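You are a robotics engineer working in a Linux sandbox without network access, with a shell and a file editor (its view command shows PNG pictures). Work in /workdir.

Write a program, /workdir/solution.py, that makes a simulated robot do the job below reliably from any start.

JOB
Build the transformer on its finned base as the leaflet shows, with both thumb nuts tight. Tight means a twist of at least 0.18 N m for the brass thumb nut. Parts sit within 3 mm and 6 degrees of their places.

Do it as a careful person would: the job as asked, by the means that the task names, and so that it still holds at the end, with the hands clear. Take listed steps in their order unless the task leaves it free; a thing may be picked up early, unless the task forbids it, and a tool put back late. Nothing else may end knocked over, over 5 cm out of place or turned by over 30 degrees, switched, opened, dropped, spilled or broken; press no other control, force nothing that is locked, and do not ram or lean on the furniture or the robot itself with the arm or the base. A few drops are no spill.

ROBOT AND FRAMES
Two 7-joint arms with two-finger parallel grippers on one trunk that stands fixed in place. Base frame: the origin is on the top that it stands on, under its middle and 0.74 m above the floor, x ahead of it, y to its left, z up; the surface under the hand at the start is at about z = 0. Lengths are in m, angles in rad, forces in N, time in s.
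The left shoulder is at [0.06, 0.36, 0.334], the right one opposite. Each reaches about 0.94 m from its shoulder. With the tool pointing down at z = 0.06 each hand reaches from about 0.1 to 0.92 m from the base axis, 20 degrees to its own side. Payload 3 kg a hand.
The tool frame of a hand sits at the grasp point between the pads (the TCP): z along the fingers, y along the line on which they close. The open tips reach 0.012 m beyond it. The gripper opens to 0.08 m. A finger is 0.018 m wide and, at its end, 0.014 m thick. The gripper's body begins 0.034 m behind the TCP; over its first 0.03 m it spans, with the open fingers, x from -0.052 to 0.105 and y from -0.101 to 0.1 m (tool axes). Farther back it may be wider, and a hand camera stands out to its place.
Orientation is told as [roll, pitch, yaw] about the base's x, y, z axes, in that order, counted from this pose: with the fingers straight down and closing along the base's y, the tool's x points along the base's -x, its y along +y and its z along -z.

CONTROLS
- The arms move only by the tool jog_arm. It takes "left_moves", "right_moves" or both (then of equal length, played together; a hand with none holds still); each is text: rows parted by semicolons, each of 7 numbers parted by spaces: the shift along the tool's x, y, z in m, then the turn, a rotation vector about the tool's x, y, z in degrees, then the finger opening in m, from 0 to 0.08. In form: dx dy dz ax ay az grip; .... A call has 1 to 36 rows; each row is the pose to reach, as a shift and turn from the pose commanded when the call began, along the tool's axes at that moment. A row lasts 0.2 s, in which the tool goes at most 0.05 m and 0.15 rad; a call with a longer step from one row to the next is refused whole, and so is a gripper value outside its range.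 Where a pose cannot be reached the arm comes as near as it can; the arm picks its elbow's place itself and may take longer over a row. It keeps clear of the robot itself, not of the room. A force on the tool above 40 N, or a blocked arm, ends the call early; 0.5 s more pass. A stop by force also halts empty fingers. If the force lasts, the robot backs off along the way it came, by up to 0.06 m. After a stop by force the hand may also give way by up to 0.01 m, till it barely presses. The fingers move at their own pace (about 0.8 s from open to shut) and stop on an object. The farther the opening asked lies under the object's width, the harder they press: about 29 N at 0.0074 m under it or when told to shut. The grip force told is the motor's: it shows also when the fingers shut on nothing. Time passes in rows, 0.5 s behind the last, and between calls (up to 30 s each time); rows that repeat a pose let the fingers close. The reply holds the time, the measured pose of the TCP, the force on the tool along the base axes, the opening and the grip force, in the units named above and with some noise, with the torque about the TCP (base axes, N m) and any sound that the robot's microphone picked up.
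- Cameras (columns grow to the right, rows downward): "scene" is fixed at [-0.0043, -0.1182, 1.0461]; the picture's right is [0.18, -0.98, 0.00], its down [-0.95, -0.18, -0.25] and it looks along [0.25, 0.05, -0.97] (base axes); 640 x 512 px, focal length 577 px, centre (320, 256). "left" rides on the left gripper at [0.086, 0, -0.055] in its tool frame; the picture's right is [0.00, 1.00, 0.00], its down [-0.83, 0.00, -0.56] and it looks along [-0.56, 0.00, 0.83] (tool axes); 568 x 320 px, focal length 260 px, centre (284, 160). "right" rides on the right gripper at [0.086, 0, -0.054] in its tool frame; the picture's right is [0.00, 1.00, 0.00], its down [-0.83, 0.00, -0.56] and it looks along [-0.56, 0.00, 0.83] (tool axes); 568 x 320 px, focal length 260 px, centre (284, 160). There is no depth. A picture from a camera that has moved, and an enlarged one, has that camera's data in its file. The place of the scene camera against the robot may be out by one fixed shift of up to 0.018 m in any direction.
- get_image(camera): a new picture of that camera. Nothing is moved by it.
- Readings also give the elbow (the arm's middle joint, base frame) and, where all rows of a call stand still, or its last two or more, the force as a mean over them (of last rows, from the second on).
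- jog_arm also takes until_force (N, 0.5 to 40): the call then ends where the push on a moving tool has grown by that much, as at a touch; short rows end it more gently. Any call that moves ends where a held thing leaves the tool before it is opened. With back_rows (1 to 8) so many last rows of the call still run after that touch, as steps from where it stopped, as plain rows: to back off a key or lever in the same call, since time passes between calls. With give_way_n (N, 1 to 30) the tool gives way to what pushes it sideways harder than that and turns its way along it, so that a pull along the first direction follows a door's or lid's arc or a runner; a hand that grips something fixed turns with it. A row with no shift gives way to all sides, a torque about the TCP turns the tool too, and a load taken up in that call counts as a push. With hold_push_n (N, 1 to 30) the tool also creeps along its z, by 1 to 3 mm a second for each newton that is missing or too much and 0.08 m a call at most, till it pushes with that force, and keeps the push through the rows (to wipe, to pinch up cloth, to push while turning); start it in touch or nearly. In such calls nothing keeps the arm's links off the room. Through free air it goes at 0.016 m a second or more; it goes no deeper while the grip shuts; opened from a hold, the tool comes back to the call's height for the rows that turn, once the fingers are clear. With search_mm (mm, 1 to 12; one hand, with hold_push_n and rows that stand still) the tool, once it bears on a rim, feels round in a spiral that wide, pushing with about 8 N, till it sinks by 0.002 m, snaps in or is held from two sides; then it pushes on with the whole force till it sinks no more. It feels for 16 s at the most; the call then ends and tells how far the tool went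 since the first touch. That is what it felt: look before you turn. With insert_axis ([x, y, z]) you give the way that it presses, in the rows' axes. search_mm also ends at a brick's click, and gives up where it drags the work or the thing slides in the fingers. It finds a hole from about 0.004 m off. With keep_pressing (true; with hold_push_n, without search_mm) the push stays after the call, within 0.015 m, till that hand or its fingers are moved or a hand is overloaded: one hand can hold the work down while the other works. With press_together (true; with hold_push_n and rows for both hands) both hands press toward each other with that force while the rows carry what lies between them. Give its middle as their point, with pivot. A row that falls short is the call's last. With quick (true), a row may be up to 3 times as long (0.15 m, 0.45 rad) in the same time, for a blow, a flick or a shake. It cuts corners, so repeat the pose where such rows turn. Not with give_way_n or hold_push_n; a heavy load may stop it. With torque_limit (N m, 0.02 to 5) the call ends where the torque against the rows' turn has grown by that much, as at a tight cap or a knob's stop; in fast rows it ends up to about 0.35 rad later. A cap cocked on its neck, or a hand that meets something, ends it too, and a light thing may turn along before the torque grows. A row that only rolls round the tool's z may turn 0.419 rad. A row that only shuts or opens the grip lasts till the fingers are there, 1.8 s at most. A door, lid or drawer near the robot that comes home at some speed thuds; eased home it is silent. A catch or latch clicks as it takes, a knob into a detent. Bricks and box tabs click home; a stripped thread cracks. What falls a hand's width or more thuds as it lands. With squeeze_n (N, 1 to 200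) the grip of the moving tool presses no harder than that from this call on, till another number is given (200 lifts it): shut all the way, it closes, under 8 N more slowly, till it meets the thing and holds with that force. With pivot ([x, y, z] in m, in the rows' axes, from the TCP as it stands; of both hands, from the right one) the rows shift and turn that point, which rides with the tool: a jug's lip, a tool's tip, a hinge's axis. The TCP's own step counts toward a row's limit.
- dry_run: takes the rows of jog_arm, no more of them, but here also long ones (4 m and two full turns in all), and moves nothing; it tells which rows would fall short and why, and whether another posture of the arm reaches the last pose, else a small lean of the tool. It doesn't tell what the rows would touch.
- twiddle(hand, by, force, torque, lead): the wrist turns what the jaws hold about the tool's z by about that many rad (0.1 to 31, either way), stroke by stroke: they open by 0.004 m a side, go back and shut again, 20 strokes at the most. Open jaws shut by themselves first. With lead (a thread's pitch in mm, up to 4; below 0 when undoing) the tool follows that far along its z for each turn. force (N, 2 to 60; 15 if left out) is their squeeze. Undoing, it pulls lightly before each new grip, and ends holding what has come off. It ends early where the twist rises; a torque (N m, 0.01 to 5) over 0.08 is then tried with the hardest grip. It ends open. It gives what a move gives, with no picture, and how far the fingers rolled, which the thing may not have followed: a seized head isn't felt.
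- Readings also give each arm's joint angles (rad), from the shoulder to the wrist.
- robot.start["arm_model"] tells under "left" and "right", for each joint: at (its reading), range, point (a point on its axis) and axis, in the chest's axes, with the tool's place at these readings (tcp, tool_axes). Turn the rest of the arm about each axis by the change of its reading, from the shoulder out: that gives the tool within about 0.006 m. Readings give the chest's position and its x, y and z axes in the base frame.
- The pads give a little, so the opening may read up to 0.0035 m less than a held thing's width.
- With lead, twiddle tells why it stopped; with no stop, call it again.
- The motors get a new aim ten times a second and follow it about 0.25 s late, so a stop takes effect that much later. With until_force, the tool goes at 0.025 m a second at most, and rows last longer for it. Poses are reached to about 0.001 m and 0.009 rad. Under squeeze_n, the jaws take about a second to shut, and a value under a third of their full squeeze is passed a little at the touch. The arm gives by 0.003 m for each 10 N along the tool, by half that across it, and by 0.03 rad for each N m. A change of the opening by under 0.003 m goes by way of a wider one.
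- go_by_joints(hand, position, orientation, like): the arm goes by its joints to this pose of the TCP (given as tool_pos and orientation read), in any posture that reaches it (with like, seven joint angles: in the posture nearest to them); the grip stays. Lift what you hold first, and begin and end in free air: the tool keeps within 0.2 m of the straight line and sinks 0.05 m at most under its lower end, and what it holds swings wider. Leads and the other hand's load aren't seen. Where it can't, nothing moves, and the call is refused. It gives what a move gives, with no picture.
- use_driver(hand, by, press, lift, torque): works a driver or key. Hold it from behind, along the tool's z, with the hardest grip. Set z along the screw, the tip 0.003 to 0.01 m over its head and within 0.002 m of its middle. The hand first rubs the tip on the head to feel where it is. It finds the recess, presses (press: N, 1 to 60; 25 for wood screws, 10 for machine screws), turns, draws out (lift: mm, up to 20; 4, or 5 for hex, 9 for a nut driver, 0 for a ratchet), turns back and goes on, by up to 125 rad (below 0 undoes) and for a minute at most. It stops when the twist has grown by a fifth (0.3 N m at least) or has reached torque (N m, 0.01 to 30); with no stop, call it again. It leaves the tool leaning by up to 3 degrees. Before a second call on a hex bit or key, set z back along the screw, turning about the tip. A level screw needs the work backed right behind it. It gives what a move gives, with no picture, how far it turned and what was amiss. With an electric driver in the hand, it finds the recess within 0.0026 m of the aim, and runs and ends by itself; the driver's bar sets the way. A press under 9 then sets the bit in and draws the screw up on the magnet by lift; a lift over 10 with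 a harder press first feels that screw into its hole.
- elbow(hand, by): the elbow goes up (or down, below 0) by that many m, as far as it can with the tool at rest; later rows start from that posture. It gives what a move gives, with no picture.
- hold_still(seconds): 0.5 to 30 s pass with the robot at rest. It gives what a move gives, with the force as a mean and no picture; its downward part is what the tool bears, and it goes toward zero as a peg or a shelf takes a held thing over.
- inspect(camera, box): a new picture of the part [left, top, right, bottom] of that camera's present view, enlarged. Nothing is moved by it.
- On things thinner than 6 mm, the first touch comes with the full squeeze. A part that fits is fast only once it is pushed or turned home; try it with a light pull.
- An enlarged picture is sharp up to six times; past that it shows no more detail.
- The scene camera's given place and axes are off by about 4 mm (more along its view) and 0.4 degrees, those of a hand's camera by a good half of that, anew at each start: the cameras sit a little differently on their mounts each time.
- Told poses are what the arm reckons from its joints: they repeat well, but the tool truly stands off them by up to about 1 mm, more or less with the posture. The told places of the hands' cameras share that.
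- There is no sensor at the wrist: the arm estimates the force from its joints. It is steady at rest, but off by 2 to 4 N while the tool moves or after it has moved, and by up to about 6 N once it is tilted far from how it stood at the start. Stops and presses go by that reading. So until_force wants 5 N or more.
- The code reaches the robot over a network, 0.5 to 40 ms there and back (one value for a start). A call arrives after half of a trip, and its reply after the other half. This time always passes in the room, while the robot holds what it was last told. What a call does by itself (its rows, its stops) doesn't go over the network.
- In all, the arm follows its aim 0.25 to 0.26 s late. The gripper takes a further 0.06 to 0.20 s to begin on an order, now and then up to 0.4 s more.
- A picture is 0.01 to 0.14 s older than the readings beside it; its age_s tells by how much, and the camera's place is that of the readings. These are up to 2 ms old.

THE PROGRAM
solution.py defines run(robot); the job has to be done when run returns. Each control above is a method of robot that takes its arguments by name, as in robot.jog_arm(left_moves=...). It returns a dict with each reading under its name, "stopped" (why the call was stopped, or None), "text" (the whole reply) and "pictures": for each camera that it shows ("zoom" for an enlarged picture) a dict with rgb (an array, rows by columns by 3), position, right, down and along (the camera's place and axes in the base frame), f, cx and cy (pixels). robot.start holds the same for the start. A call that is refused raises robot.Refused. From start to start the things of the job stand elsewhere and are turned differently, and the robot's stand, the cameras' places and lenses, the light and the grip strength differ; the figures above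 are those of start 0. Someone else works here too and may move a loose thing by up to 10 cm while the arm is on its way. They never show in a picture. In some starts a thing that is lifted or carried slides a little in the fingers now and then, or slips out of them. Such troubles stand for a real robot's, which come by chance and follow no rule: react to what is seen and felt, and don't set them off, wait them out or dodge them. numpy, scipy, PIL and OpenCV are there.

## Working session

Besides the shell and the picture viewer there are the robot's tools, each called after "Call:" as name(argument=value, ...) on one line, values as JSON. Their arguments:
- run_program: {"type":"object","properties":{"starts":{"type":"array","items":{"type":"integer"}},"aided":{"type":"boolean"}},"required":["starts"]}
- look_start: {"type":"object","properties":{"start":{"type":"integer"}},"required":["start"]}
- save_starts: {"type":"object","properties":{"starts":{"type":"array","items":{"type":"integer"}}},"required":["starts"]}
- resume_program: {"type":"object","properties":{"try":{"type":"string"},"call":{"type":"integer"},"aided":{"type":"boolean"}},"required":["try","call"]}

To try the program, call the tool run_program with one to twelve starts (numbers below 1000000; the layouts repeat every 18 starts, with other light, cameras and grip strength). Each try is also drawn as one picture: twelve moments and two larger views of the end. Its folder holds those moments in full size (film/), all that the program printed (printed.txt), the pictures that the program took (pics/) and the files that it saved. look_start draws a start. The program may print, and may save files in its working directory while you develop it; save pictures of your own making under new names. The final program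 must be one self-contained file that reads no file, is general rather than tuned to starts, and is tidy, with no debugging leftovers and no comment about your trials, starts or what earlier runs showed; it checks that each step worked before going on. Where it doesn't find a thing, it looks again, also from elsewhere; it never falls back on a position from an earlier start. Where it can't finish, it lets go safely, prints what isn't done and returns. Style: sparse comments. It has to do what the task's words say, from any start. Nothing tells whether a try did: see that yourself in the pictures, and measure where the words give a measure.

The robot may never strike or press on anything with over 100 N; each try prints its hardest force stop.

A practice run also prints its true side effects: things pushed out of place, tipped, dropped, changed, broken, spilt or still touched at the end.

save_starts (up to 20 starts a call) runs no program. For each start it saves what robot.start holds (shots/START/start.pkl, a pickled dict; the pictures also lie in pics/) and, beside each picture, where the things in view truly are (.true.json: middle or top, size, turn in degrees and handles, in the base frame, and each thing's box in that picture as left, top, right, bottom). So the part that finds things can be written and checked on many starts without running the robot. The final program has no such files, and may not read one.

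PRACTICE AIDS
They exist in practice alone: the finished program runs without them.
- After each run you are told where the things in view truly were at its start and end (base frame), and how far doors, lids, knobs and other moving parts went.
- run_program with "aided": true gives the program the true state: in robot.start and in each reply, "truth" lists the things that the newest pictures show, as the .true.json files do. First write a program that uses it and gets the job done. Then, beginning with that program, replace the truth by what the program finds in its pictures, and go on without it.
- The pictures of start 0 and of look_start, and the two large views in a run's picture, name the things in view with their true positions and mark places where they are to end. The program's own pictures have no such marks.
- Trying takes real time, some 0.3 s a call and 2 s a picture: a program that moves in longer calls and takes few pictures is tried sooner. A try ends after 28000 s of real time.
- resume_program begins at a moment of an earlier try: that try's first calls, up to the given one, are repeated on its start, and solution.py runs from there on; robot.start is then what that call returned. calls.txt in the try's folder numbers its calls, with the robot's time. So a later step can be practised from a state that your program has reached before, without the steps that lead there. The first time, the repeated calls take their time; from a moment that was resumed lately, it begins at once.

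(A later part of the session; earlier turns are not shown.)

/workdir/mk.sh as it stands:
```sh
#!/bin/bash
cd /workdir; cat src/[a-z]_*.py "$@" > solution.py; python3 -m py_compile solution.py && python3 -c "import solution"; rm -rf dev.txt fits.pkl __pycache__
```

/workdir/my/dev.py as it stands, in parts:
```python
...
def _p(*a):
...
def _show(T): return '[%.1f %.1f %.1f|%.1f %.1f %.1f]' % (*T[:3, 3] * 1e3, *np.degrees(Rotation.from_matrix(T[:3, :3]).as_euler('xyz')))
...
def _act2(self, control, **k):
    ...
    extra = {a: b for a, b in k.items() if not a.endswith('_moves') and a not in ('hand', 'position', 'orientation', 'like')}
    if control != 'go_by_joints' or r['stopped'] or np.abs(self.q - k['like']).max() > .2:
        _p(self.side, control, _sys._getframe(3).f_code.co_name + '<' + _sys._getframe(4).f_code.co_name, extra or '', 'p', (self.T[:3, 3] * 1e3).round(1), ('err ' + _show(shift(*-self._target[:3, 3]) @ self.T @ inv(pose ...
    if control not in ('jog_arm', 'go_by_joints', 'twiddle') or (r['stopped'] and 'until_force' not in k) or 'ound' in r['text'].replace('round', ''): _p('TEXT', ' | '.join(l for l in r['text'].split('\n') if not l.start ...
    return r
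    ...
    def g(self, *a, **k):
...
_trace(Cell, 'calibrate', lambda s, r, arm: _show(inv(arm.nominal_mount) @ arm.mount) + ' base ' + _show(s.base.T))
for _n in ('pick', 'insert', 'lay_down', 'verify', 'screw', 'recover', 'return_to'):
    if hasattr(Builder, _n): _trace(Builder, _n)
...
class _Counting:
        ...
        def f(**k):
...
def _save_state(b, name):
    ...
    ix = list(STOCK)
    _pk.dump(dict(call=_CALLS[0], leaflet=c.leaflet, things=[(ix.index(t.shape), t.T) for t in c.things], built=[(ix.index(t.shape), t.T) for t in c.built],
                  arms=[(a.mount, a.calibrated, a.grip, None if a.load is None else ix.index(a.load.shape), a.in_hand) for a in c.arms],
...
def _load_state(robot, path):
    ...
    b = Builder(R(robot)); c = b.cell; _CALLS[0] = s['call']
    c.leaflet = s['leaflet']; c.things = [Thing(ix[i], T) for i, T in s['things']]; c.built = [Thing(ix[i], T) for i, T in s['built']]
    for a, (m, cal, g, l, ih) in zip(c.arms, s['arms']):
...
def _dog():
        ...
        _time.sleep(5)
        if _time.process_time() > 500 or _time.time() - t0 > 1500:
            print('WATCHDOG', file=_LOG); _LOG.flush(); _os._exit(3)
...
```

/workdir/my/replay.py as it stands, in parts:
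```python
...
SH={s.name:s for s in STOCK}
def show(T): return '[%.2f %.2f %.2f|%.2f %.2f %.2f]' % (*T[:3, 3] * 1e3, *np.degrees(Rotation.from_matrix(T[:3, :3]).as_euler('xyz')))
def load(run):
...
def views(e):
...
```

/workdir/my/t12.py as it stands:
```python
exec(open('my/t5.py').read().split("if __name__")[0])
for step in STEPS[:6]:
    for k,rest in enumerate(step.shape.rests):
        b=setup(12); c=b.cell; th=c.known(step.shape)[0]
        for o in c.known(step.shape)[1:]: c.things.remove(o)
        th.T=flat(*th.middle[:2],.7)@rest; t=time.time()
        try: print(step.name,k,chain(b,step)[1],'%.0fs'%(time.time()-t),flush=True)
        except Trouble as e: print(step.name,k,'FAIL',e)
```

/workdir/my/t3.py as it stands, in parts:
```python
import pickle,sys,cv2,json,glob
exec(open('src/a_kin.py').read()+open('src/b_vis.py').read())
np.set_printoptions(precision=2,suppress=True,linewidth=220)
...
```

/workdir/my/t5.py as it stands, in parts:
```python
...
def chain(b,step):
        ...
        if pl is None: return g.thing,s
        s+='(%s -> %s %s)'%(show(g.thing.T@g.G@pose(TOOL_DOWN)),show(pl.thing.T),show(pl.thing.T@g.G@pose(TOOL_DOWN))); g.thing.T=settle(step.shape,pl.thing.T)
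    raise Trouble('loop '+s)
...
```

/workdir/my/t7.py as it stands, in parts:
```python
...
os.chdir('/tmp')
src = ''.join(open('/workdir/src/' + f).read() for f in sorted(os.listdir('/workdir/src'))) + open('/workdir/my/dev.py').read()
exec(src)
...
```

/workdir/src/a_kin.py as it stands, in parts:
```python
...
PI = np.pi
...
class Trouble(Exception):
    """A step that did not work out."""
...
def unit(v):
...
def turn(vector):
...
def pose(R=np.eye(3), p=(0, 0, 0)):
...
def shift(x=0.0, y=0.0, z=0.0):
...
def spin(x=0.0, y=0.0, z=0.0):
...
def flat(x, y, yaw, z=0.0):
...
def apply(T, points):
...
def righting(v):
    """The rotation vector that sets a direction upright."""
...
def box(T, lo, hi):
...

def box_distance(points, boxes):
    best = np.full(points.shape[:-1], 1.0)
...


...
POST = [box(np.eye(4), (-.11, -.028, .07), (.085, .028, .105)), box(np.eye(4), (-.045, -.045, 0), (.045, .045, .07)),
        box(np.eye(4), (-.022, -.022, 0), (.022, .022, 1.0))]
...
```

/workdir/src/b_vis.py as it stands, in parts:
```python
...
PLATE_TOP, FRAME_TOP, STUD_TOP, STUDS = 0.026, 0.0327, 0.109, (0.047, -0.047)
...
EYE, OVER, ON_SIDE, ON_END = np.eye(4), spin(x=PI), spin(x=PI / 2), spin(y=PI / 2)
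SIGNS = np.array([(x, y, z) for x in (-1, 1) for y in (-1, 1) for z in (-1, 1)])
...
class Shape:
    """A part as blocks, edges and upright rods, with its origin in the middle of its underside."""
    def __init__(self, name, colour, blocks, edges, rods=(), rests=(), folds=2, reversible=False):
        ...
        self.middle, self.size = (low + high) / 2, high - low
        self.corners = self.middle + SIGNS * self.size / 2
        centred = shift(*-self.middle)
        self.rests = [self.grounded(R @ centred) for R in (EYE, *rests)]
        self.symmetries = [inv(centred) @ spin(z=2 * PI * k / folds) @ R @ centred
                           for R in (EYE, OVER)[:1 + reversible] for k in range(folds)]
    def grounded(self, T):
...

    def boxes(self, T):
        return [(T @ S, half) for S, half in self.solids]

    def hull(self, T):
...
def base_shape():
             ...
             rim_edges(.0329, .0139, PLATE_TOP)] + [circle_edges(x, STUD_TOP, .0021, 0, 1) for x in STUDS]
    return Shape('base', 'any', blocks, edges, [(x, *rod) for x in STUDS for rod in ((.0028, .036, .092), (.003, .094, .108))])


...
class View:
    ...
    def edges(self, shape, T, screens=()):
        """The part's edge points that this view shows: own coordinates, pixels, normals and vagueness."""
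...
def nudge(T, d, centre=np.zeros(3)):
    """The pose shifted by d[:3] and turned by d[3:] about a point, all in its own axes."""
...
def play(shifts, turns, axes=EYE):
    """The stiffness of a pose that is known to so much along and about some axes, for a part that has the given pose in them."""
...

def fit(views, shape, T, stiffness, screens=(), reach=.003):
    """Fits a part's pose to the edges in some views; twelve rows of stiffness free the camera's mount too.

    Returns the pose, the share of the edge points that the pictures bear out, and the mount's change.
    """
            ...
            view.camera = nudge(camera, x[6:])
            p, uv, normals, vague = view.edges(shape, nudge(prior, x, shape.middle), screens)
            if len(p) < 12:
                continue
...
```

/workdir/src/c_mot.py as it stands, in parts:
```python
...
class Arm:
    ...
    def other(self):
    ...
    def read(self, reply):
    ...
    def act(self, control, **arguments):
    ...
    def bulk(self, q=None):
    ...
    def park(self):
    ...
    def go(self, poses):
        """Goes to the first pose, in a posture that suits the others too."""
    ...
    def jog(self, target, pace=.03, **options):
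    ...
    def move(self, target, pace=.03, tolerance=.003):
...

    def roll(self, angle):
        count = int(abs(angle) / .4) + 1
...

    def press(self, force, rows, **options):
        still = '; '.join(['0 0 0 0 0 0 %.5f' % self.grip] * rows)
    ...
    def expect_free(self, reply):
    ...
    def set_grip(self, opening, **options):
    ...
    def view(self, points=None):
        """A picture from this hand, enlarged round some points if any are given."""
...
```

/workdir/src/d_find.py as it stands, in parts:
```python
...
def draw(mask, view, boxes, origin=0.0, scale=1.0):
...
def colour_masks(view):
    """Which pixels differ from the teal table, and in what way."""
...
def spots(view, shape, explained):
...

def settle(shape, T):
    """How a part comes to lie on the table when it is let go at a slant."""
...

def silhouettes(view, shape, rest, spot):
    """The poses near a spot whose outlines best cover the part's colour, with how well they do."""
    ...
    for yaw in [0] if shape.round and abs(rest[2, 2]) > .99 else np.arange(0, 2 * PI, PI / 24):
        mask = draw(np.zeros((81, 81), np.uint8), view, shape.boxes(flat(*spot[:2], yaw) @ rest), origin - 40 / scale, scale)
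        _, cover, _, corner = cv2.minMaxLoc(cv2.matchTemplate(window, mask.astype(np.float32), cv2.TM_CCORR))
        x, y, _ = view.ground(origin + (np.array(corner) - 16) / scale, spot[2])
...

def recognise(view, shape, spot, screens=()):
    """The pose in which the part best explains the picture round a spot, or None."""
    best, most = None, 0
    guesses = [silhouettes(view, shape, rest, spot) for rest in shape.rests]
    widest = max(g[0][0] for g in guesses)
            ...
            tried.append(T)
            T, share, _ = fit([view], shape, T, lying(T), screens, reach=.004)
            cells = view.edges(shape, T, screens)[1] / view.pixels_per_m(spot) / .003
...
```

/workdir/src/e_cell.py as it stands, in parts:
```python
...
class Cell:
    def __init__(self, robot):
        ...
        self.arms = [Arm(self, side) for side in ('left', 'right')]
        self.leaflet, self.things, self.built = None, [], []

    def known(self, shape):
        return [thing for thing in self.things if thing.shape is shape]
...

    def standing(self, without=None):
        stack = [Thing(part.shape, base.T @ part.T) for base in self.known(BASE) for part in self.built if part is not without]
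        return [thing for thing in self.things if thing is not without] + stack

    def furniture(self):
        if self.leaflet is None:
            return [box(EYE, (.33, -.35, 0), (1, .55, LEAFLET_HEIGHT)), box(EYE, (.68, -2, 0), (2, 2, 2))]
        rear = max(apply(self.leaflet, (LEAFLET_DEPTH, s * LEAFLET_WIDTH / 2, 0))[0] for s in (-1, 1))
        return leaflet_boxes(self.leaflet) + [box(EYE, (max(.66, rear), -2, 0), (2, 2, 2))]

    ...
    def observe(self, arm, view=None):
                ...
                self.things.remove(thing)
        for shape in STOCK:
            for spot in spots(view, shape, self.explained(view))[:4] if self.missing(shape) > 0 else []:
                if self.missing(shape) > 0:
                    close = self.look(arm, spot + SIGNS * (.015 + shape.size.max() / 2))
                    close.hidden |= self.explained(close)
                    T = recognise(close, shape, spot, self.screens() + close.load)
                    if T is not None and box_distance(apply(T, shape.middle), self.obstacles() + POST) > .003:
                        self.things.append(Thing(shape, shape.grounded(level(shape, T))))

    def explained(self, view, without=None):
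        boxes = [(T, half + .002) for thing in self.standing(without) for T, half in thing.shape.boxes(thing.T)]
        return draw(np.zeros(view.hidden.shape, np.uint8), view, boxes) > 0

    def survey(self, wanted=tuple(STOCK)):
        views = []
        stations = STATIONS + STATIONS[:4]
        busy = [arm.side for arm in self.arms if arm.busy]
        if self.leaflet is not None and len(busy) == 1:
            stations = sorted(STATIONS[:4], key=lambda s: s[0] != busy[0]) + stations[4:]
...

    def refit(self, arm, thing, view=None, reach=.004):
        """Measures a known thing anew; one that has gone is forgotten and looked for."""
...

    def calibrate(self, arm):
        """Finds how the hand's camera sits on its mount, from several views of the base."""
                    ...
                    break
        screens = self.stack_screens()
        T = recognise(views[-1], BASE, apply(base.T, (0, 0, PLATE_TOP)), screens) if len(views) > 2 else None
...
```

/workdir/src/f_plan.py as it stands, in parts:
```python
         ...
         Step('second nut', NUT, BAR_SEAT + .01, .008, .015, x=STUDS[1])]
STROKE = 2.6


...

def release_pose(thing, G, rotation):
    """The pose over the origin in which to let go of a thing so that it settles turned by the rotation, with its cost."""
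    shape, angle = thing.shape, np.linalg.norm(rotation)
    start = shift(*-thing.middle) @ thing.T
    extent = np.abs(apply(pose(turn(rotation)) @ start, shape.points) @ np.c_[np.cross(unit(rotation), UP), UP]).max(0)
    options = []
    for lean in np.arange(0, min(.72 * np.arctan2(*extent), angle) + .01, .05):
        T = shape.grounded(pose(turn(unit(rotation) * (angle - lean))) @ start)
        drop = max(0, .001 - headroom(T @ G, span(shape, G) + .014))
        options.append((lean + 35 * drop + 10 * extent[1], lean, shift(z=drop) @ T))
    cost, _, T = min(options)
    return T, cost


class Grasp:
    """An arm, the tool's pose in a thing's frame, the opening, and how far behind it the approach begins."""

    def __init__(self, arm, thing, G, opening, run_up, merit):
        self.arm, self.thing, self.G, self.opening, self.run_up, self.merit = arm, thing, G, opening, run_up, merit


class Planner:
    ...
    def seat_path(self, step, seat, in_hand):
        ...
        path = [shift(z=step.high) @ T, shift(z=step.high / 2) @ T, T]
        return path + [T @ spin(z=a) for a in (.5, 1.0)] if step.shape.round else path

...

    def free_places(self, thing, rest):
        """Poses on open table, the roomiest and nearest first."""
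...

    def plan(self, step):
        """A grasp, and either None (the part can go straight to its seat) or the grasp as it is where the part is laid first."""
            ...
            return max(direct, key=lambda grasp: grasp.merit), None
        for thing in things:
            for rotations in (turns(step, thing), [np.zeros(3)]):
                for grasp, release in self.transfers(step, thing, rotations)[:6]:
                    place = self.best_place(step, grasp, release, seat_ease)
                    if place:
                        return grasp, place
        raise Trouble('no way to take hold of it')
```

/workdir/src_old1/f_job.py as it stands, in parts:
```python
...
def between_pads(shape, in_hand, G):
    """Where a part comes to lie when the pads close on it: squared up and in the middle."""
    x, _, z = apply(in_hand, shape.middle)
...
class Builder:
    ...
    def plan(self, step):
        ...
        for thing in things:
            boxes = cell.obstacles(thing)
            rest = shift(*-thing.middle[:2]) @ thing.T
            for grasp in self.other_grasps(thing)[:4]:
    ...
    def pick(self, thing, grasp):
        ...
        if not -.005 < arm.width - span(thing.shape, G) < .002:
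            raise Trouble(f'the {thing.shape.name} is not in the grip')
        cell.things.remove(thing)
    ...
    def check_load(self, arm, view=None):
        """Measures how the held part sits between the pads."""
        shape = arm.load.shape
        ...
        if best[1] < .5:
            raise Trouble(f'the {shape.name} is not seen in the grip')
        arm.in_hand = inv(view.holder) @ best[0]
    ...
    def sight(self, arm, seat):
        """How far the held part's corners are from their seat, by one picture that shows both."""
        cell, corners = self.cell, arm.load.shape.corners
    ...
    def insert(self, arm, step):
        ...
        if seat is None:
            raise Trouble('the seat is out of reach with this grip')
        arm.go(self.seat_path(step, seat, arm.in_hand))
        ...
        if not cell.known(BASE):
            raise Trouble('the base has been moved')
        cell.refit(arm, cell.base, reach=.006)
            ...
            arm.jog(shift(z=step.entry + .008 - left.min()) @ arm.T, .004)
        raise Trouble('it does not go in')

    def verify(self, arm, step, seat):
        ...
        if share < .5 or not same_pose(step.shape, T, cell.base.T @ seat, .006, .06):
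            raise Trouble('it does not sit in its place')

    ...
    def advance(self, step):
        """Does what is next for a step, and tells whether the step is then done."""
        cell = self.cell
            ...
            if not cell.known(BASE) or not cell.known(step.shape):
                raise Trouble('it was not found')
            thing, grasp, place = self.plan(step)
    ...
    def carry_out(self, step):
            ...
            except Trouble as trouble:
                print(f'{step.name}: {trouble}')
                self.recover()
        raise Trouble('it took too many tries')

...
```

```bash
cd /workdir && python3 - <<'EOF'
import re
def sub(path, old, new, count=1):
    s = open(path).read()
    assert s.count(old) >= 1, (path, old)
    open(path, 'w').write(s.replace(old, new, count))

# shapes: centre of mass, painted boxes
sub('src/b_vis.py', """        self.corners = self.middle + SIGNS * self.size / 2
""", """        self.corners = self.middle + SIGNS * self.size / 2
        self.balance = np.average([T[:3, 3] for T, _ in self.solids], 0, [half.prod() for _, half in self.solids])
        self.painted = self.solids
""")
sub('src/b_vis.py', """    def boxes(self, T):
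        return [(T @ S, half) for S, half in self.solids]
""", """    def boxes(self, T):
        return moved(T, self.solids)
""")
sub('src/a_kin.py', """def box_distance(points, boxes):""", """def moved(T, boxes):
    return [(T @ S, half) for S, half in boxes]


def box_distance(points, boxes):""")
sub('src/b_vis.py', """    return Shape('base', 'any', blocks, edges, [(x, *rod) for x in STUDS for rod in ((.0028, .036, .092), (.003, .094, .108))])
""", """    shape = Shape('base', 'any', blocks, edges, [(x, *rod) for x in STUDS for rod in ((.0028, .036, .092), (.003, .094, .108))])
    shape.painted = [box(EYE, (-.07, -.045, PLATE_TOP - .003), (.07, .045, PLATE_TOP))]
    return shape
""")
sub('src/b_vis.py', """def fit(views, shape, T, stiffness, screens=(), reach=.003):
    \"\"\"Fits a part's pose to the edges in some views; twelve rows of stiffness free the camera's mount too.

    Returns""", """def fit(views, shape, T, stiffness, screens=(), reach=.003, riders=()):
    \"\"\"Fits a part's pose to the edges in some views; twelve rows of stiffness free the camera's mount too.

    Screens are boxes that hide edges, and so are riders, which are given in the part's own frame.
    Returns""")
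sub('src/b_vis.py', """            p, uv, normals, vague = view.edges(shape, nudge(prior, x, shape.middle), screens)
""", """            now = nudge(prior, x, shape.middle)
            p, uv, normals, vague = view.edges(shape, now, [*screens, *moved(now, riders)])
""")
sub('src/d_find.py', "def silhouettes(view, shape, rest, spot):", "def silhouettes(view, shape, rest, spot, riders):")
sub('src/d_find.py', """        mask = draw(np.zeros((81, 81), np.uint8), view, shape.boxes(flat(*spot[:2], yaw) @ rest), origin - 40 / scale, scale)
""", """        boxes = moved(flat(*spot[:2], yaw) @ rest, [*shape.painted, *riders])
        mask = draw(np.zeros((81, 81), np.uint8), view, boxes, origin - 40 / scale, scale)
""")
sub('src/d_find.py', "def recognise(view, shape, spot, screens=()):", "def recognise(view, shape, spot, screens=(), riders=()):")
sub('src/d_find.py', "silhouettes(view, shape, rest, spot) for rest", "silhouettes(view, shape, rest, spot, riders) for rest")
sub('src/d_find.py', "fit([view], shape, T, lying(T), screens, reach=.004)", "fit([view], shape, T, lying(T), screens, max(.004, shape.size.max() / 20), riders)")
EOF
cat > my/t13.py <<'EOF'
exec(open('/workdir/my/replay.py').read())
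run=sys.argv[1]; F=load(run); name=sys.argv[2]
for n,e in F.items():
    if e['who']=='recognise' and e['shape']==name and (len(sys.argv)<4 or n<int(sys.argv[3])):
        v=views(e)[0]; v.hidden=cv2.imdecode(e['hidden'],0)>0; v.colours=colour_masks(v); t=time.time()
        T=recognise(v,SH[name],e['spot'],*e['a'])
        print(n,None if e['r'] is None else show(e['r']),'->',None if T is None else show(T),'%.1fs'%(time.time()-t))
EOF
OMP_NUM_THREADS=1 python3 my/t13.py 027_start0 base 45
```

```text
1 [261.11 -129.17 2.65|-0.01 0.08 -1.33] -> [261.11 -129.15 2.67|-0.01 0.08 -1.33] 0.1s
10 None -> [262.33 -126.08 0.33|0.05 0.04 -1.37] 0.1s
11 None -> [262.33 -126.07 0.35|0.04 0.03 -1.46] 0.1s
12 None -> None 0.0s
15 [260.48 -125.25 -1.45|0.08 0.00 -1.42] -> [260.47 -125.27 -1.50|0.07 -0.00 -1.47] 0.1s
17 [262.12 -126.11 0.43|0.07 0.02 -1.39] -> [262.12 -126.11 0.43|0.07 0.02 -1.39] 0.1s
33 None -> [261.89 -125.70 4.86|0.02 -0.16 -1.42] 0.1s
34 None -> [261.91 -125.70 4.69|-0.00 -0.19 -1.48] 0.1s
35 [262.00 -130.01 2.52|-0.00 0.00 -1.34] -> [262.00 -130.01 2.52|-0.00 0.00 -1.33] 0.1s
36 None -> [262.08 -125.99 4.74|0.03 -0.17 -1.48] 0.1s
37 None -> [262.14 -125.93 4.69|0.03 -0.16 -1.49] 0.1s
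38 [260.66 -129.40 2.78|0.03 0.01 -1.42] -> [260.66 -129.40 2.78|0.03 0.01 -1.42] 0.1s
39 None -> [262.06 -125.92 4.81|-0.01 -0.19 -1.46] 0.2s
40 None -> [262.11 -125.83 4.76|0.02 -0.18 -1.48] 0.1s
41 [261.13 -129.72 2.57|-0.02 0.09 -1.48] -> [261.12 -129.72 2.57|-0.02 0.09 -1.48] 0.2s
42 None -> [261.91 -125.90 4.72|0.01 -0.15 -1.45] 0.1s
43 None -> [261.88 -125.79 4.62|0.03 -0.13 -1.50] 0.1s
44 [261.14 -129.42 2.76|0.03 -0.00 -1.36] -> [261.13 -129.39 2.80|0.03 -0.00 -1.35] 0.1s
```

```bash
cd /workdir && python3 - <<'EOF'
def sub(path, old, new, count=1):
    s = open(path).read()
    assert s.count(old) >= 1, (path, old)
    open(path, 'w').write(s.replace(old, new, count))
def between(path, a, b, new):
    s = open(path).read()
    i = s.index(a); j = s.index(b, i) if b else len(s)
    open(path, 'w').write(s[:i] + new + s[j:])

E = 'src/e_cell.py'
sub(E, "        self.leaflet, self.things, self.built = None, [], []\n", "        self.leaflet, self.things, self.built = None, [], []\n        self.heading = EYE[:3, 0]\n")
between(E, "    def standing(self, without=None):", "    def furniture(self):", '''    def standing(self, without=None):
        bases = [base for base in self.known(BASE) if base is not without]
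        stack = [Thing(part.shape, base.T @ part.T) for base in bases for part in self.built if part is not without]
        return [thing for thing in self.things if thing is not without] + stack

    def riders(self, shape):
        return [b for part in self.built for b in part.shape.boxes(part.T)] if shape is BASE else []

''')
between(E, "        for shape in STOCK:\n            for spot in spots", "    def explained(", '''        for shape in STOCK:
            for spot in spots(view, shape, self.explained(view))[:4] if self.missing(shape) > 0 else []:
                if self.missing(shape) > 0:
                    close = self.look(arm, spot + SIGNS * (.015 + shape.size.max() / 2))
                    close.hidden |= self.explained(close)
                    T = recognise(close, shape, spot, self.screens() + close.load, self.riders(shape))
                    if T is not None and box_distance(apply(T, shape.middle), self.obstacles() + POST) > .003:
                        self.things.append(Thing(shape, T))
                        self.put(self.things[-1], shape.grounded(T))

    def put(self, thing, T):
        """Notes a thing's pose. The base looks the same both ways round, so it keeps the heading that it had."""
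        thing.T = level(thing.shape, T)
        if thing.shape is BASE:
            thing.T = thing.T @ spin(z=PI * (T[:3, 0] @ self.heading < 0))
            self.heading = thing.T[:3, 0]

''')
between(E, "    def refit(self", "    def calibrate(", '''    def refit(self, arm, thing, view=None, reach=.004, changes=(EYE,)):
        """Measures a known thing anew, which may have moved in one of some ways; one that has gone is looked for."""
        view = self.look(arm, thing.corners) if view is None else view
        best, most = None, .5
        for change in changes:
            guess = thing.shape.grounded(thing.T @ change)
            T, share, _ = fit([view], thing.shape, guess, lying(guess), self.screens(thing) + view.load, reach, self.riders(thing.shape))
            if share > most:
                best, most = T, share
            if most > .75:
                break
        if best is None:
            self.things.remove(thing)
            self.observe(arm)
            raise Trouble(f'the {thing.shape.name} is not where it was')
        self.put(thing, best)

    def identify(self, arm, thing):
        """Makes sure from close by that a thing lies the way that it was thought to."""
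        view = self.look(arm, thing.middle + SIGNS * (.015 + thing.shape.size.max() / 2))
        view.hidden |= self.explained(view, thing)
        T = recognise(view, thing.shape, thing.middle, self.screens(thing))
        if T is not None and not same_pose(thing.shape, T, thing.T, .01, .15):
            self.put(thing, thing.shape.grounded(T))
            return False
        self.refit(arm, thing, view, .008)
        return True

''')
between(E, "        screens = self.stack_screens()", None, '''        screens, riders, mount = self.screens(base), self.riders(BASE), arm.mount
        seen = (recognise(view, BASE, apply(base.T, (0, 0, PLATE_TOP)), screens, riders) for view in views[::-1])
        T = next((T for T in seen if T is not None), None) if len(views) > 2 else None
        for reach in (.01, .003, .003) if T is not None else ():
            T, share, change = fit(views, BASE, T, block_diag(lying(T), play(.003, .006)), screens, reach, riders)
            mount = mount @ change
            for view in views:
                view.camera = view.holder @ mount
        if T is None or share < .6:
            self.things.remove(base)
            raise Trouble('the base was not made out')
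        arm.mount, arm.calibrated = mount, True
        self.put(base, T)
''')

C = 'src/c_mot.py'
between(C, "    def roll(self, angle):", "    def press(", '''    def roll(self, angle, advance=0.0):
        """Turns the hand about its own axis and advances it along that; tells the twist against the turn."""
        shares = np.linspace(0, 1, int(abs(angle) / .4) + 2)[1:]
        rows = ['0 0 %.5f 0 0 %.3f %.5f' % (advance * s, np.degrees(angle) * s, self.grip) for s in shares]
        reply = self.act('jog_arm', **{self.side + '_moves': '; '.join(rows)})
        self.expect_free(reply)
        return -self.T[:3, 2] @ reply[self.side + '_wrist_torque']

''')

P = 'src/f_plan.py'
sub(P, "STROKE = 2.6\n", "")
between(P, "    start = shift(*-thing.middle) @ thing.T", "    cost, _, T = min(options)", '''    leans = np.arange(0, .92, .05)
    poses = [shape.grounded(pose(turn(unit(rotation) * (angle - lean))) @ shift(*-thing.middle) @ thing.T) for lean in leans]
    heights = np.array([apply(T, shape.balance)[2] for T in poses])
    toppling = leans[np.argmax(np.diff(heights, append=0) < 0)]
    options = []
    for lean, T in zip(leans[leans < min(.72 * toppling, angle) + .01], poses):
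        drop = max(0, .001 - headroom(T @ G, span(shape, G) + .014))
        options.append((lean + 35 * drop + 10 * heights[0], lean, shift(z=drop) @ T))
''')
sub(P, "for a in (.5, 1.0)]", "for a in np.arange(.5, 2.1, .5)]")
EOF
cat > src/g_job.py <<'EOF'


# ---------------------------------------------------------------- the job

TIGHT = 0.18
LOOSE_GAP, OVERRUN = 0.0006, 0.0004
# The pads slide on the knurl before the base turns on the table: lightly squeezed, they only bring the nut home.
FULL_SQUEEZE, RUNNING_SQUEEZE, TIGHTENING_SQUEEZE = 200, 15, 37
DESCENT = THREAD / (2 * PI)


def between_pads(shape, in_hand, G):
    """Where a part comes to lie when the pads close on it: squared up and in the middle."""
    x, _, z = apply(in_hand, shape.middle)
    T = inv(G)
    return shift(*([x, 0, z] - apply(T, shape.middle))) @ T


def plateau(readings, count=8):
    return np.convolve(readings, np.ones(count) / count, 'valid').max() if len(readings) >= count else 0.0


class Builder:
    def __init__(self, robot):
        self.cell = Cell(robot)
        self.planner = Planner(self.cell)

    # ---- taking and laying down

    def pick(self, grasp):
        """Takes the thing up, unless it turns out to lie otherwise than planned."""
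        cell, arm, thing, G = self.cell, grasp.arm, grasp.thing, grasp.G
        arm.go([back(thing.T @ G, d) for d in (grasp.run_up, grasp.run_up / 2, 0)])
        arm.grip = grasp.opening
        cell.observe(arm)
        if thing not in cell.things or not cell.identify(arm, thing):
            return False
        if hand_gap(thing.T @ G, grasp.opening, cell.obstacles(thing)) < 0:
            return False
        arm.move(back(thing.T @ G, .035))
        cell.refit(arm, thing)
        arm.move(back(thing.T @ G, .018), .01)
        arm.expect_free(arm.jog(thing.T @ G, .004, until_force=8))
        self.grab(arm, thing, G)
        cell.things.remove(thing)
        arm.expect_free(arm.jog(shift(z=.006) @ back(arm.T, grasp.run_up - .006), .02))
        self.check_load(arm)
        return True

    def grab(self, arm, thing, G):
        in_hand = inv(arm.T) @ thing.T
        arm.set_grip(0, squeeze_n=FULL_SQUEEZE)
        if not -.005 < arm.width - span(thing.shape, G) < .002:
            raise Trouble(f'the {thing.shape.name} is not in the grip')
        arm.load, arm.in_hand = thing, between_pads(thing.shape, in_hand, G)

    def check_load(self, arm, view=None):
        """Measures how the held part sits between the pads."""
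        shape = arm.load.shape
        if view is None:
            view = self.cell.look(arm, apply(arm.T @ arm.in_hand, shape.corners + SIGNS * .006))
        best = (None, 0)
        for slide, swing in ((0, 0), (.004, 0), (0, .15), (0, -.15), (.008, 0), (.004, .3), (.004, -.3)):
            guess = view.holder @ shift(z=slide) @ spin(y=swing) @ arm.in_hand
            stiffness = play(.002, (.05, .05, .001)) if shape.round else play(.002, (.008, .09, .008), arm.in_hand)
            T, share, _ = fit([view], shape, guess, stiffness, [(B, half + .001) for B, half in self.cell.screens()])
            if share > best[1]:
                best = (T, share)
            if best[1] > .7:
                break
        if best[1] < .5 or arm.width < .004:
            raise Trouble(f'the {shape.name} is not seen in the grip')
        arm.in_hand = inv(view.holder) @ best[0]

    def let_go(self, arm):
        arm.load = None
        arm.set_grip(arm.width + .014)

    def lay_down(self, place):
        cell, arm, thing = self.cell, place.arm, place.arm.load
        T = place.thing.T @ place.G
        arm.go([shift(z=.012) @ back(T, d) for d in (place.run_up, place.run_up / 2)] + [T])
        self.check_load(arm)
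        T = shift(z=.012) @ place.thing.T @ inv(arm.in_hand)
        arm.move(shift(z=max(0, .008 - headroom(T, arm.width))) @ T)
        depth = min(apply(arm.T @ arm.in_hand, thing.shape.points)[:, 2].min() + .002, headroom(arm.T, arm.width + .014))
        arm.jog(shift(z=-depth) @ arm.T, .002, until_force=6)
        thing.T = settle(thing.shape, arm.T @ arm.in_hand)
        self.let_go(arm)
        cell.things.append(thing)
        arm.jog(shift(z=.01) @ back(arm.T, place.run_up), .02)
        cell.identify(arm, thing)

    # ---- seating

    def sight(self, arm, seat):
        """How far the held part's corners are from their seat, by one picture that shows both."""
        cell, corners = self.cell, arm.load.shape.corners
        view = cell.look(arm, np.vstack([apply(cell.base.T, BASE.corners * [1, 1, 0] + PLATE_TOP * UP),
                                         apply(arm.T @ arm.in_hand, corners)]))
        cell.refit(arm, cell.base, view)
        self.check_load(arm, view)
        return apply(view.holder @ arm.in_hand, corners) - apply(cell.base.T @ seat, corners)

    def line_up(self, arm, seat, height):
        for attempt in range(4):
            arm.move(shift(z=height + .0025 * (3 - attempt)) @ self.cell.base.T @ seat @ inv(arm.in_hand), .015)
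            if np.abs(self.sight(arm, seat)[:, :2]).max() < .0009:
                break

    def insert(self, arm, step):
        cell = self.cell
        seat = self.planner.best_seat(arm, step, arm.in_hand)[0]
        if seat is None:
            raise Trouble('the seat is out of reach with this grip')
        arm.go(self.planner.seat_path(step, seat, arm.in_hand))
        cell.observe(arm)
        if not cell.known(BASE):
            raise Trouble('the base has been moved')
        cell.refit(arm, cell.base, reach=.006)
        self.check_load(arm)
        for attempt in range(3):
            self.line_up(arm, seat, step.entry + .003)
            arm.jog(shift(z=step.entry - .006) @ cell.base.T @ seat @ inv(arm.in_hand), .002, until_force=6)
            arm.press(12, 4 + int(step.entry / .003), give_way_n=2)
            left = self.sight(arm, seat)[:, 2]
            _p('LEFT', left * 1e3)
            if left.max() < (step.entry - .0007 if step.shape is NUT else min(.002 + .002 * attempt, step.entry - .003)):
                return shift(z=left.mean() * (step.shape is NUT)) @ seat
            arm.jog(shift(z=step.entry + .008 - left.min()) @ arm.T, .004)
        raise Trouble('it does not go in')

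    def locate(self, arm, part, shifts=.003, turns=.05):
        """Where a part truly sits on the base, or None if it is not seen near its seat."""
        cell = self.cell
        view = cell.look(arm, cell.base.corners)
        cell.refit(arm, cell.base, view)
        T, share, _ = fit([view], part.shape, cell.base.T @ part.T, play(shifts, turns), cell.screens(part))
        return inv(cell.base.T) @ T if share > .55 else None

    def verify(self, arm, step, seat):
        part = Thing(step.shape, seat)
        self.cell.built.append(part)
        arm.move(shift(z=.05) @ arm.T, .02, .008)
        T = self.locate(arm, part)
        arm.jog(shift(z=max(0, STUD_TOP + .05 - arm.T[2, 3])) @ arm.T)
        _p('VERIFY', None if T is None else _show(inv(seat) @ T))
        if T is None or not same_pose(step.shape, T, seat, .004, .06):
            self.cell.built.remove(part)
            raise Trouble('it does not sit in its place')

    # ---- the nuts

    def roll_room(self, arm):
        return arm.roll_room(arm.q, self.cell.furniture(), arm.other.bulk())

    def gauge(self, arm, step, nut, doubt=.0015):
        """Measures how high a nut stands on its stud."""
        T = self.locate(arm, nut, (.0003, .0003, doubt), (.01, .01, .001))
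        if T is None:
            raise Trouble('the nut is not on its stud')
        height = T[2, 3] - step.seat[2, 3]
        _p('NUT', _show(inv(step.seat) @ T))
        nut.T = shift(z=height) @ step.seat
        return height

    def centre_on(self, arm, step, nut, above=0.0):
        point = apply(self.cell.base.T @ nut.T, step.grasp[:3, 3]) + above * UP
        return pose(turn(righting(-arm.T[:3, 2])) @ arm.T[:3, :3], point)

    def stroke(self, arm, nut, angle):
        arm.roll(angle, angle * DESCENT)
        nut.T = shift(z=-angle * DESCENT) @ nut.T
        self.let_go(arm)

    def run_down(self, arm, step, nut, gap):
        """Spins a nut down its stud till it stands so high above the bar; below zero, till the pads slide on it."""
        starts, turned, goal = [], 0.0, np.inf
        for _ in range(60):
            arm.roll(self.roll_room(arm)[0])
            height = self.gauge(arm, step, nut)
            if goal - turned > 2 * PI:
                starts.append(height + turned * DESCENT)
                goal = (np.median(starts[-3:]) - gap) / DESCENT
            if goal - turned < .3:
                return
            arm.move(self.centre_on(arm, step, nut))
            arm.set_grip(0, squeeze_n=RUNNING_SQUEEZE)
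            angle = min(self.roll_room(arm)[1], goal - turned)
            self.stroke(arm, nut, angle)
            turned += angle
            if goal - turned < .3:
                return
            if turned > 3 * step.entry / DESCENT:
                break
        raise Trouble('the nut does not go down')

    def wring(self, arm, step, nut):
        """Turns a nut that is home till the pads slide on it, and tells the twist that it took."""
        cell = self.cell
        behind, ahead = self.roll_room(arm)
        arm.roll(max(behind, min(0, ahead - 2.4)) + .3)
        idle = np.mean([arm.roll(-.02) for _ in range(15)])
        self.gauge(arm, step, nut)
        arm.move(self.centre_on(arm, step, nut))
        arm.set_grip(0, squeeze_n=TIGHTENING_SQUEEZE)
        stud, heading, readings = shift(*step.seat[:3, 3]), cell.heading, []
        for _ in range(min(8, int(self.roll_room(arm)[1] / .27))):
            readings += [arm.roll(.03, .00001) - idle for _ in range(9)]
            cell.refit(arm, cell.base, changes=[stud @ spin(z=-a) @ inv(stud) for a in np.arange(0, .3, .04)])
            _p('TWIST', np.array(readings[-9:]), plateau(readings), np.degrees(np.arccos(min(1, heading @ cell.heading))))
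            if plateau(readings[:-18]) >= TIGHT or heading @ cell.heading < np.cos(.12):
                break
        self.let_go(arm)
        return plateau(readings)

    def return_to(self, step, nut):
        """Brings an open hand round a nut that is on its stud."""
        in_hand = inv(step.grasp)
        options = {arm: self.planner.best_seat(arm, step, in_hand) for arm in self.cell.arms if arm.calibrated}
        arm = max(options, key=lambda arm: options[arm][1] * (1 + arm.busy))
        if options[arm][0] is None:
            raise Trouble('the nut is out of reach')
        arm.go(self.planner.seat_path(step, options[arm][0], in_hand))
        arm.grip = NUT.size[0] + .02
        self.gauge(arm, step, nut, .003)
        arm.move(self.centre_on(arm, step, nut, .02))
        arm.expect_free(arm.jog(self.centre_on(arm, step, nut), .004, until_force=8))
        return arm

    def withdraw(self, arm):
        arm.jog(shift(z=.05) @ arm.T, .02)

    def tighten(self, arm, step, nut):
        for _ in range(3):
            self.run_down(arm, step, nut, -OVERRUN)
            twist = self.wring(arm, step, nut)
            _p('WRUNG', twist)
            if twist >= TIGHT:
                return
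        raise Trouble(f'the twist came to only {twist:.2f} N m')

    # ---- the order of things

    def advance(self, step):
        """Does what is next for a step, and tells whether the step is then done."""
        cell = self.cell
        arm = next((arm for arm in cell.arms if arm.load), None)
        if arm is None:
            cell.survey((BASE, step.shape))
            if not cell.known(BASE) or not cell.known(step.shape):
                raise Trouble('it was not found')
            grasp, place = self.planner.plan(step)
            arm = grasp.arm
            if not arm.calibrated:
                cell.calibrate(arm)
                return False
            if not self.pick(grasp):
                return False
            if place is not None:
                self.lay_down(place)
                return False
        seat = self.insert(arm, step)
        if step.shape is NUT:
            nut = Thing(NUT, seat)
            cell.built.append(nut)
            self.stroke(arm, nut, min(self.roll_room(arm)[1], 4))
            if step is STEPS[-1]:
                self.tighten(arm, step, nut)
            else:
                self.run_down(arm, step, nut, LOOSE_GAP)
            self.withdraw(arm)
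            return True
        self.let_go(arm)
        self.verify(arm, step, seat)
        return True

    def recover(self):
        for arm in self.cell.arms:
            if arm.load and arm.width < .004:
                arm.load = None
            if arm.busy:
                if not arm.load:
                    arm.set_grip(max(arm.width + .012, .04))
                way = UP if arm.load else -arm.T[:3, 2]
                if arm.T[2, 3] < .15:
                    arm.jog(shift(*way * (.16 - arm.T[2, 3])) @ arm.T, .02)
                self.cell.observe(arm)

    def carry_out(self, step):
        for _ in range(12):
            try:
                if self.advance(step):
                    return
            except Trouble as trouble:
                print(f'{step.name}: {trouble}')
                self.recover()
        raise Trouble('it took too many tries')

    def start(self):
        arms = self.cell.arms
        arms[0].act('jog_arm', **{arm.side + '_moves': arm.rows(shift(z=.1) @ arm.T, .03) for arm in arms})
        self.cell.survey()
EOF
cat > my/p1.py <<'EOF'

def _truth(b, side='left'):
    r = b.cell.robot.get_image(camera=side)
    return ' '.join('%s %s %.1f' % (t['name'][-4:], np.round(np.array(t['centre']) * 1e3, 1), t['yaw']) for t in r.get('truth', []) if 'nut' in t['name'] or 'base' in t['name'] or 'bar' in t['name'])
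_wring = Builder.wring
def _wring2(self, arm, *a):
    _p('TRUTH before', _truth(self, arm.side)); r = _wring(self, arm, *a); _p('TRUTH after', _truth(self, arm.side)); return r
Builder.wring = _wring2
def run(robot):
    b = Builder(_Counting(robot)); b.start()
    try:
        for k, step in enumerate(STEPS):
            _save_state(b, 'state%d' % k)
            b.carry_out(step)
        _save_state(b, 'state7')
        for k in (-2, -1):
            arm = b.return_to(STEPS[k], b.cell.built[k]); b.tighten(arm, STEPS[k], b.cell.built[k]); b.withdraw(arm)
    except Trouble as e:
        print('trouble', step.name, e); return
    for a in b.cell.arms: a.park()
EOF
python3 - <<'EOF'
s=open('/workdir/my/dev.py').read()
s=s.replace("'screw', 'recover', 'return_to'","'run_down', 'wring', 'recover', 'return_to'")
s=s.replace("""    if control != 'go_by_joints' or r['stopped']""","""    if 'roll' == _sys._getframe(1).f_code.co_name and ';' not in k[self.side + '_moves'] and not r['stopped'] and 'crack' not in r['text']: return r
    if control != 'go_by_joints' or r['stopped']""")
s=s.replace("""'w %.1f' % (self.width * 1e3), 'F'""","""'w %.1f' % (self.width * 1e3), 'ff', r[self.side + '_finger_force'], 'F'""")
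s=s.replace("'ound' in r['text'].replace('round', '')","'ound' in r['text'].replace('round', '') or 'crack' in r['text']")
s=s.replace("> 500 or _time.time() - t0 > 1500","> 900 or _time.time() - t0 > 2400")
s=s.replace("leaflet=c.leaflet,","leaflet=c.leaflet, heading=c.heading,").replace("c.leaflet = s['leaflet'];","c.leaflet = s['leaflet']; c.heading = s.get('heading', c.heading);")
open('/workdir/my/dev.py','w').write(s)
EOF
./mk.sh my/dev.py my/p1.py; export OMP_NUM_THREADS=1; timeout 500 python3 my/t12.py
```

```text
lower core 0 l3.3 0s
lower core 1 r1.6([252 -48 23|-0 -26 -50] -> [210 -62 20|-101 0 40] [204 -55 18|0 53 -50])l1.0([200 -50 17|-0 -14 -50] -> [204 -54 5|-20 0 40] [202 -53 21|-0 56 -50])l3.3 2s
lower core 2 l1.2([252 -48 17|0 -14 130] -> [204 -54 5|20 -0 -140] [202 -53 21|-0 56 -50])l3.3 1s
lower core 3 l1.6([252 -48 55|0 -14 -140] -> [203 -103 8|0 14 130] [214 -117 29|-0 61 -50])l3.3 1s
yellow coil 0 r3.3 0s
yellow coil 1 l1.1([299 179 42|0 -14 130] -> [360 203 9|20 -0 -5] [361 215 23|-0 56 85])r3.3 2s
yellow coil 2 l1.6([299 179 33|0 -34 -140] -> [321 201 3|0 9 -140] [329 207 14|-0 47 40])r3.3 2s
blue coil 0 r1.9([244 315 17|0 -14 130] -> [200 100 0|0 0 40] [200 100 17|0 -14 130])r3.3 3s
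blue coil 1 r1.6([244 315 42|0 -26 130] -> [358 299 4|9 -0 130] [348 290 20|-0 56 -140])r3.3 2s
blue coil 2 l1.5([244 315 33|0 60 40] -> [321 350 1|0 3 -140] [329 357 15|0 -27 -140])l2.8 3s
upper core 0 r1.6([252 -48 22|-0 -26 -50] -> [190 -38 13|79 0 40] [204 -55 18|0 53 -50])l1.0([200 -50 17|-0 -14 -50] -> [196 -46 35|160 0 40] [202 -53 21|-0 56 -50])l3.3 2s
upper core 1 l3.3 0s
upper core 2 r1.5([249 -44 17|-0 -26 -50] -> [199 -49 34|174 0 40] [202 -52 23|-0 58 -50])l3.3 1s
upper core 3 l1.3([252 -48 55|-0 -34 40] -> [199 -49 34|-180 3 130] [215 -67 19|-0 53 -50])l3.3 1s
clamp bar 0 l3.3 0s
clamp bar 1 l-1.3([303 -262 14|0 0 -140] -> [360 -353 60|143 0 175] [360 -347 58|-53 -0 -5])l3.3 1s
first nut 0 r2.4 1s
first nut 1 r1.2([505 -198 14|-0 -26 40] -> [479 -258 15|180 81 -95] [480 -255 20|-0 56 -95])l0.1([480 -245 16|0 0 -95] -> [440 -348 27|0 17 -95] [440 -349 40|-0 73 85])r3.3 6s
first nut 2 r-0.1([512 -199 16|0 -26 130] -> [480 -252 1|14 -0 175] [480 -252 15|-0 50 -95])l3.3 4s
first nut 3 r0.3([512 -199 14|0 -26 130] -> [480 -250 0|0 0 40] [481 -251 14|0 17 130])l3.3 4s
```

```bash
cd /workdir && cat > my/ed.py <<'EOF'
def sub(path, old, new, count=1):
    path='/workdir/src/'+path
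    s = open(path).read()
    assert s.count(old) >= 1, (path, old)
    open(path, 'w').write(s.replace(old, new, count))
def between(path, a, b, new):
    path='/workdir/src/'+path
    s = open(path).read()
    i = s.index(a); j = s.index(b, i) if b else len(s)
    open(path, 'w').write(s[:i] + new + s[j:])
A,B,C,D,E,P,G='a_kin.py b_vis.py c_mot.py d_find.py e_cell.py f_plan.py g_job.py'.split()
EOF
python3 - <<'EOF'
exec(open('/workdir/my/ed.py').read())
between(D, "def settle(", "def silhouettes(", "")
between(P, "def release_pose(", "class Grasp:", '''def release_pose(thing, G, rotation):
    """How to let go of a thing so that it settles turned by a rotation: the cost, its pose then, and its pose at rest."""
    shape, angle = thing.shape, np.linalg.norm(rotation)
    leans = np.arange(0, 1.3, .05)
    poses = [shape.grounded(pose(turn(unit(rotation) * (angle - lean))) @ shift(*-thing.middle) @ thing.T) for lean in leans]
    heights = np.array([apply(T, shape.balance)[2] for T in poses])
    toppling = max(.1, leans[np.argmax(np.diff(heights, append=0) < 0)])
    options = []
    for lean, T in zip(leans[leans < min(.82 * toppling, angle) + .01], poses):
        drop = max(0, .001 - headroom(T @ G, span(shape, G) + .014))
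        options.append(((.7 * lean + 35 * drop) / toppling + 10 * heights[0], lean, shift(z=drop) @ T))
    cost, _, T = min(options)
    return cost, T, poses[0]


''')
sub(P, """        self.arm, self.thing, self.G, self.opening, self.run_up, self.merit = arm, thing, G, opening, run_up, merit
""", """        self.arm, self.thing, self.G, self.opening, self.run_up, self.merit = arm, thing, G, opening, run_up, merit
        self.rest = thing.T
""")
between(P, "    def free_places(", "    def plan(", '''    def free_places(self, thing):
        """Level poses on open table, the roomiest and nearest first."""
        grid = np.array([(x, y, .01) for x in np.arange(.2, .53, .04) for y in np.arange(-.45, .46, .05)])
        feet = [box(shift(*arm.kin.shoulder[:2]), (-.1, -.1, 0), (.1, .1, .3)) for arm in self.cell.arms]
        room = box_distance(grid, self.cell.obstacles(thing) + POST + feet) - np.linalg.norm(thing.shape.size) / 2
        merit = np.minimum(room, .1) * 6 - np.linalg.norm(grid - thing.middle, axis=1) * .3 - np.linalg.norm(grid - [.34, 0, 0], axis=1) * .5
        return [flat(*grid[i, :2], yaw) for i in np.argsort(-merit)[:14] if room[i] > .015 for yaw in np.arange(8) * PI / 4]

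    def transfers(self, thing, rotations, count):
        """The best grasps with which the thing can be laid down turned, each with its poses when let go and at rest."""
        boxes = self.cell.obstacles(self.moving)
        options = []
        for G, awkward in side_grasps(thing, (0, -.25, -.45, -.6, .3, .55, .75, .9, 1.05)):
            cost, release, rest = min((release_pose(thing, G, r) for r in rotations), key=lambda o: o[0])
            if cost < 3.5:
                options.append((awkward + cost, G, release, rest))
        found = []
        for cost, G, release, rest in sorted(options, key=lambda o: o[0]):
            for grasp in filter(None, (self.try_grasp(arm, thing, G, boxes) for arm in self.cell.arms)):
                grasp.merit += .15 * grasp.arm.busy - 1.5 * cost
                found.append((grasp, release, rest))
            if len(found) >= count:
                break
        return sorted(found, key=lambda f: -f[0].merit)

    def best_place(self, step, grasp, release, rest, seat_ease):
        shape, options = grasp.thing.shape, []
        boxes = self.cell.obstacles(self.moving)
        for T in self.free_places(grasp.thing):
            there = self.try_grasp(grasp.arm, Thing(shape, T @ release), grasp.G, boxes)
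            if there:
                settled = Thing(shape, T @ rest)
                rotations = turns(step, settled)
                if np.linalg.norm(rotations[0]) < .1:
                    onward = list(self.direct_grasps(step, settled, boxes, seat_ease))
                else:
                    onward = [g for g, _, _ in self.transfers(settled, rotations, 1)]
                if onward:
                    there.merit += max(g.merit for g in onward)
                    there.rest = settled.T
                    options.append(there)
            if len(options) > 4:
                break
        return max(options, key=lambda g: g.merit, default=None)

''')
between(P, "        for thing in things:\n            for rotations", None, '''        for thing in things:
            self.moving = thing
            for rotations in (turns(step, thing), [np.zeros(3)]):
                for grasp, release, rest in self.transfers(thing, rotations, 12)[:6]:
                    place = self.best_place(step, grasp, release, rest, seat_ease)
                    if place:
                        return grasp, place
        raise Trouble('no way to take hold of it')
''')
sub(P, "    def transfers(self, thing, rotations, count):", "    def transfers(self, thing, rotations, boxes, count):")
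sub(P, """        boxes = self.cell.obstacles(self.moving)
        options = []
""", """        options = []
""")
sub(P, "    def best_place(self, step, grasp, release, rest, seat_ease):", "    def best_place(self, step, grasp, release, rest, boxes, seat_ease):")
sub(P, "        boxes = self.cell.obstacles(self.moving)\n", "")
sub(P, "self.transfers(settled, rotations, 1)", "self.transfers(settled, rotations, boxes, 1)")
sub(P, "            self.moving = thing\n", "            boxes = cell.obstacles(thing)\n")
sub(P, "self.transfers(thing, rotations, 12)", "self.transfers(thing, rotations, boxes, 12)")
sub(P, "release, rest, seat_ease)", "release, rest, boxes, seat_ease)")
sub(G, "        thing.T = settle(thing.shape, arm.T @ arm.in_hand)\n", "        thing.T = place.rest\n")
EOF
sed -i 's/g.thing.T=settle(step.shape,pl.thing.T)/g.thing.T=pl.rest/' my/t5.py; ./mk.sh my/dev.py my/p1.py; export OMP_NUM_THREADS=1; (timeout 1000 python3 my/t12.py > my/t12.txt 2>&1; timeout 1000 python3 my/t5.py > my/t5.txt 2>&1) &
sleep 1
```

```text
(no output)
```

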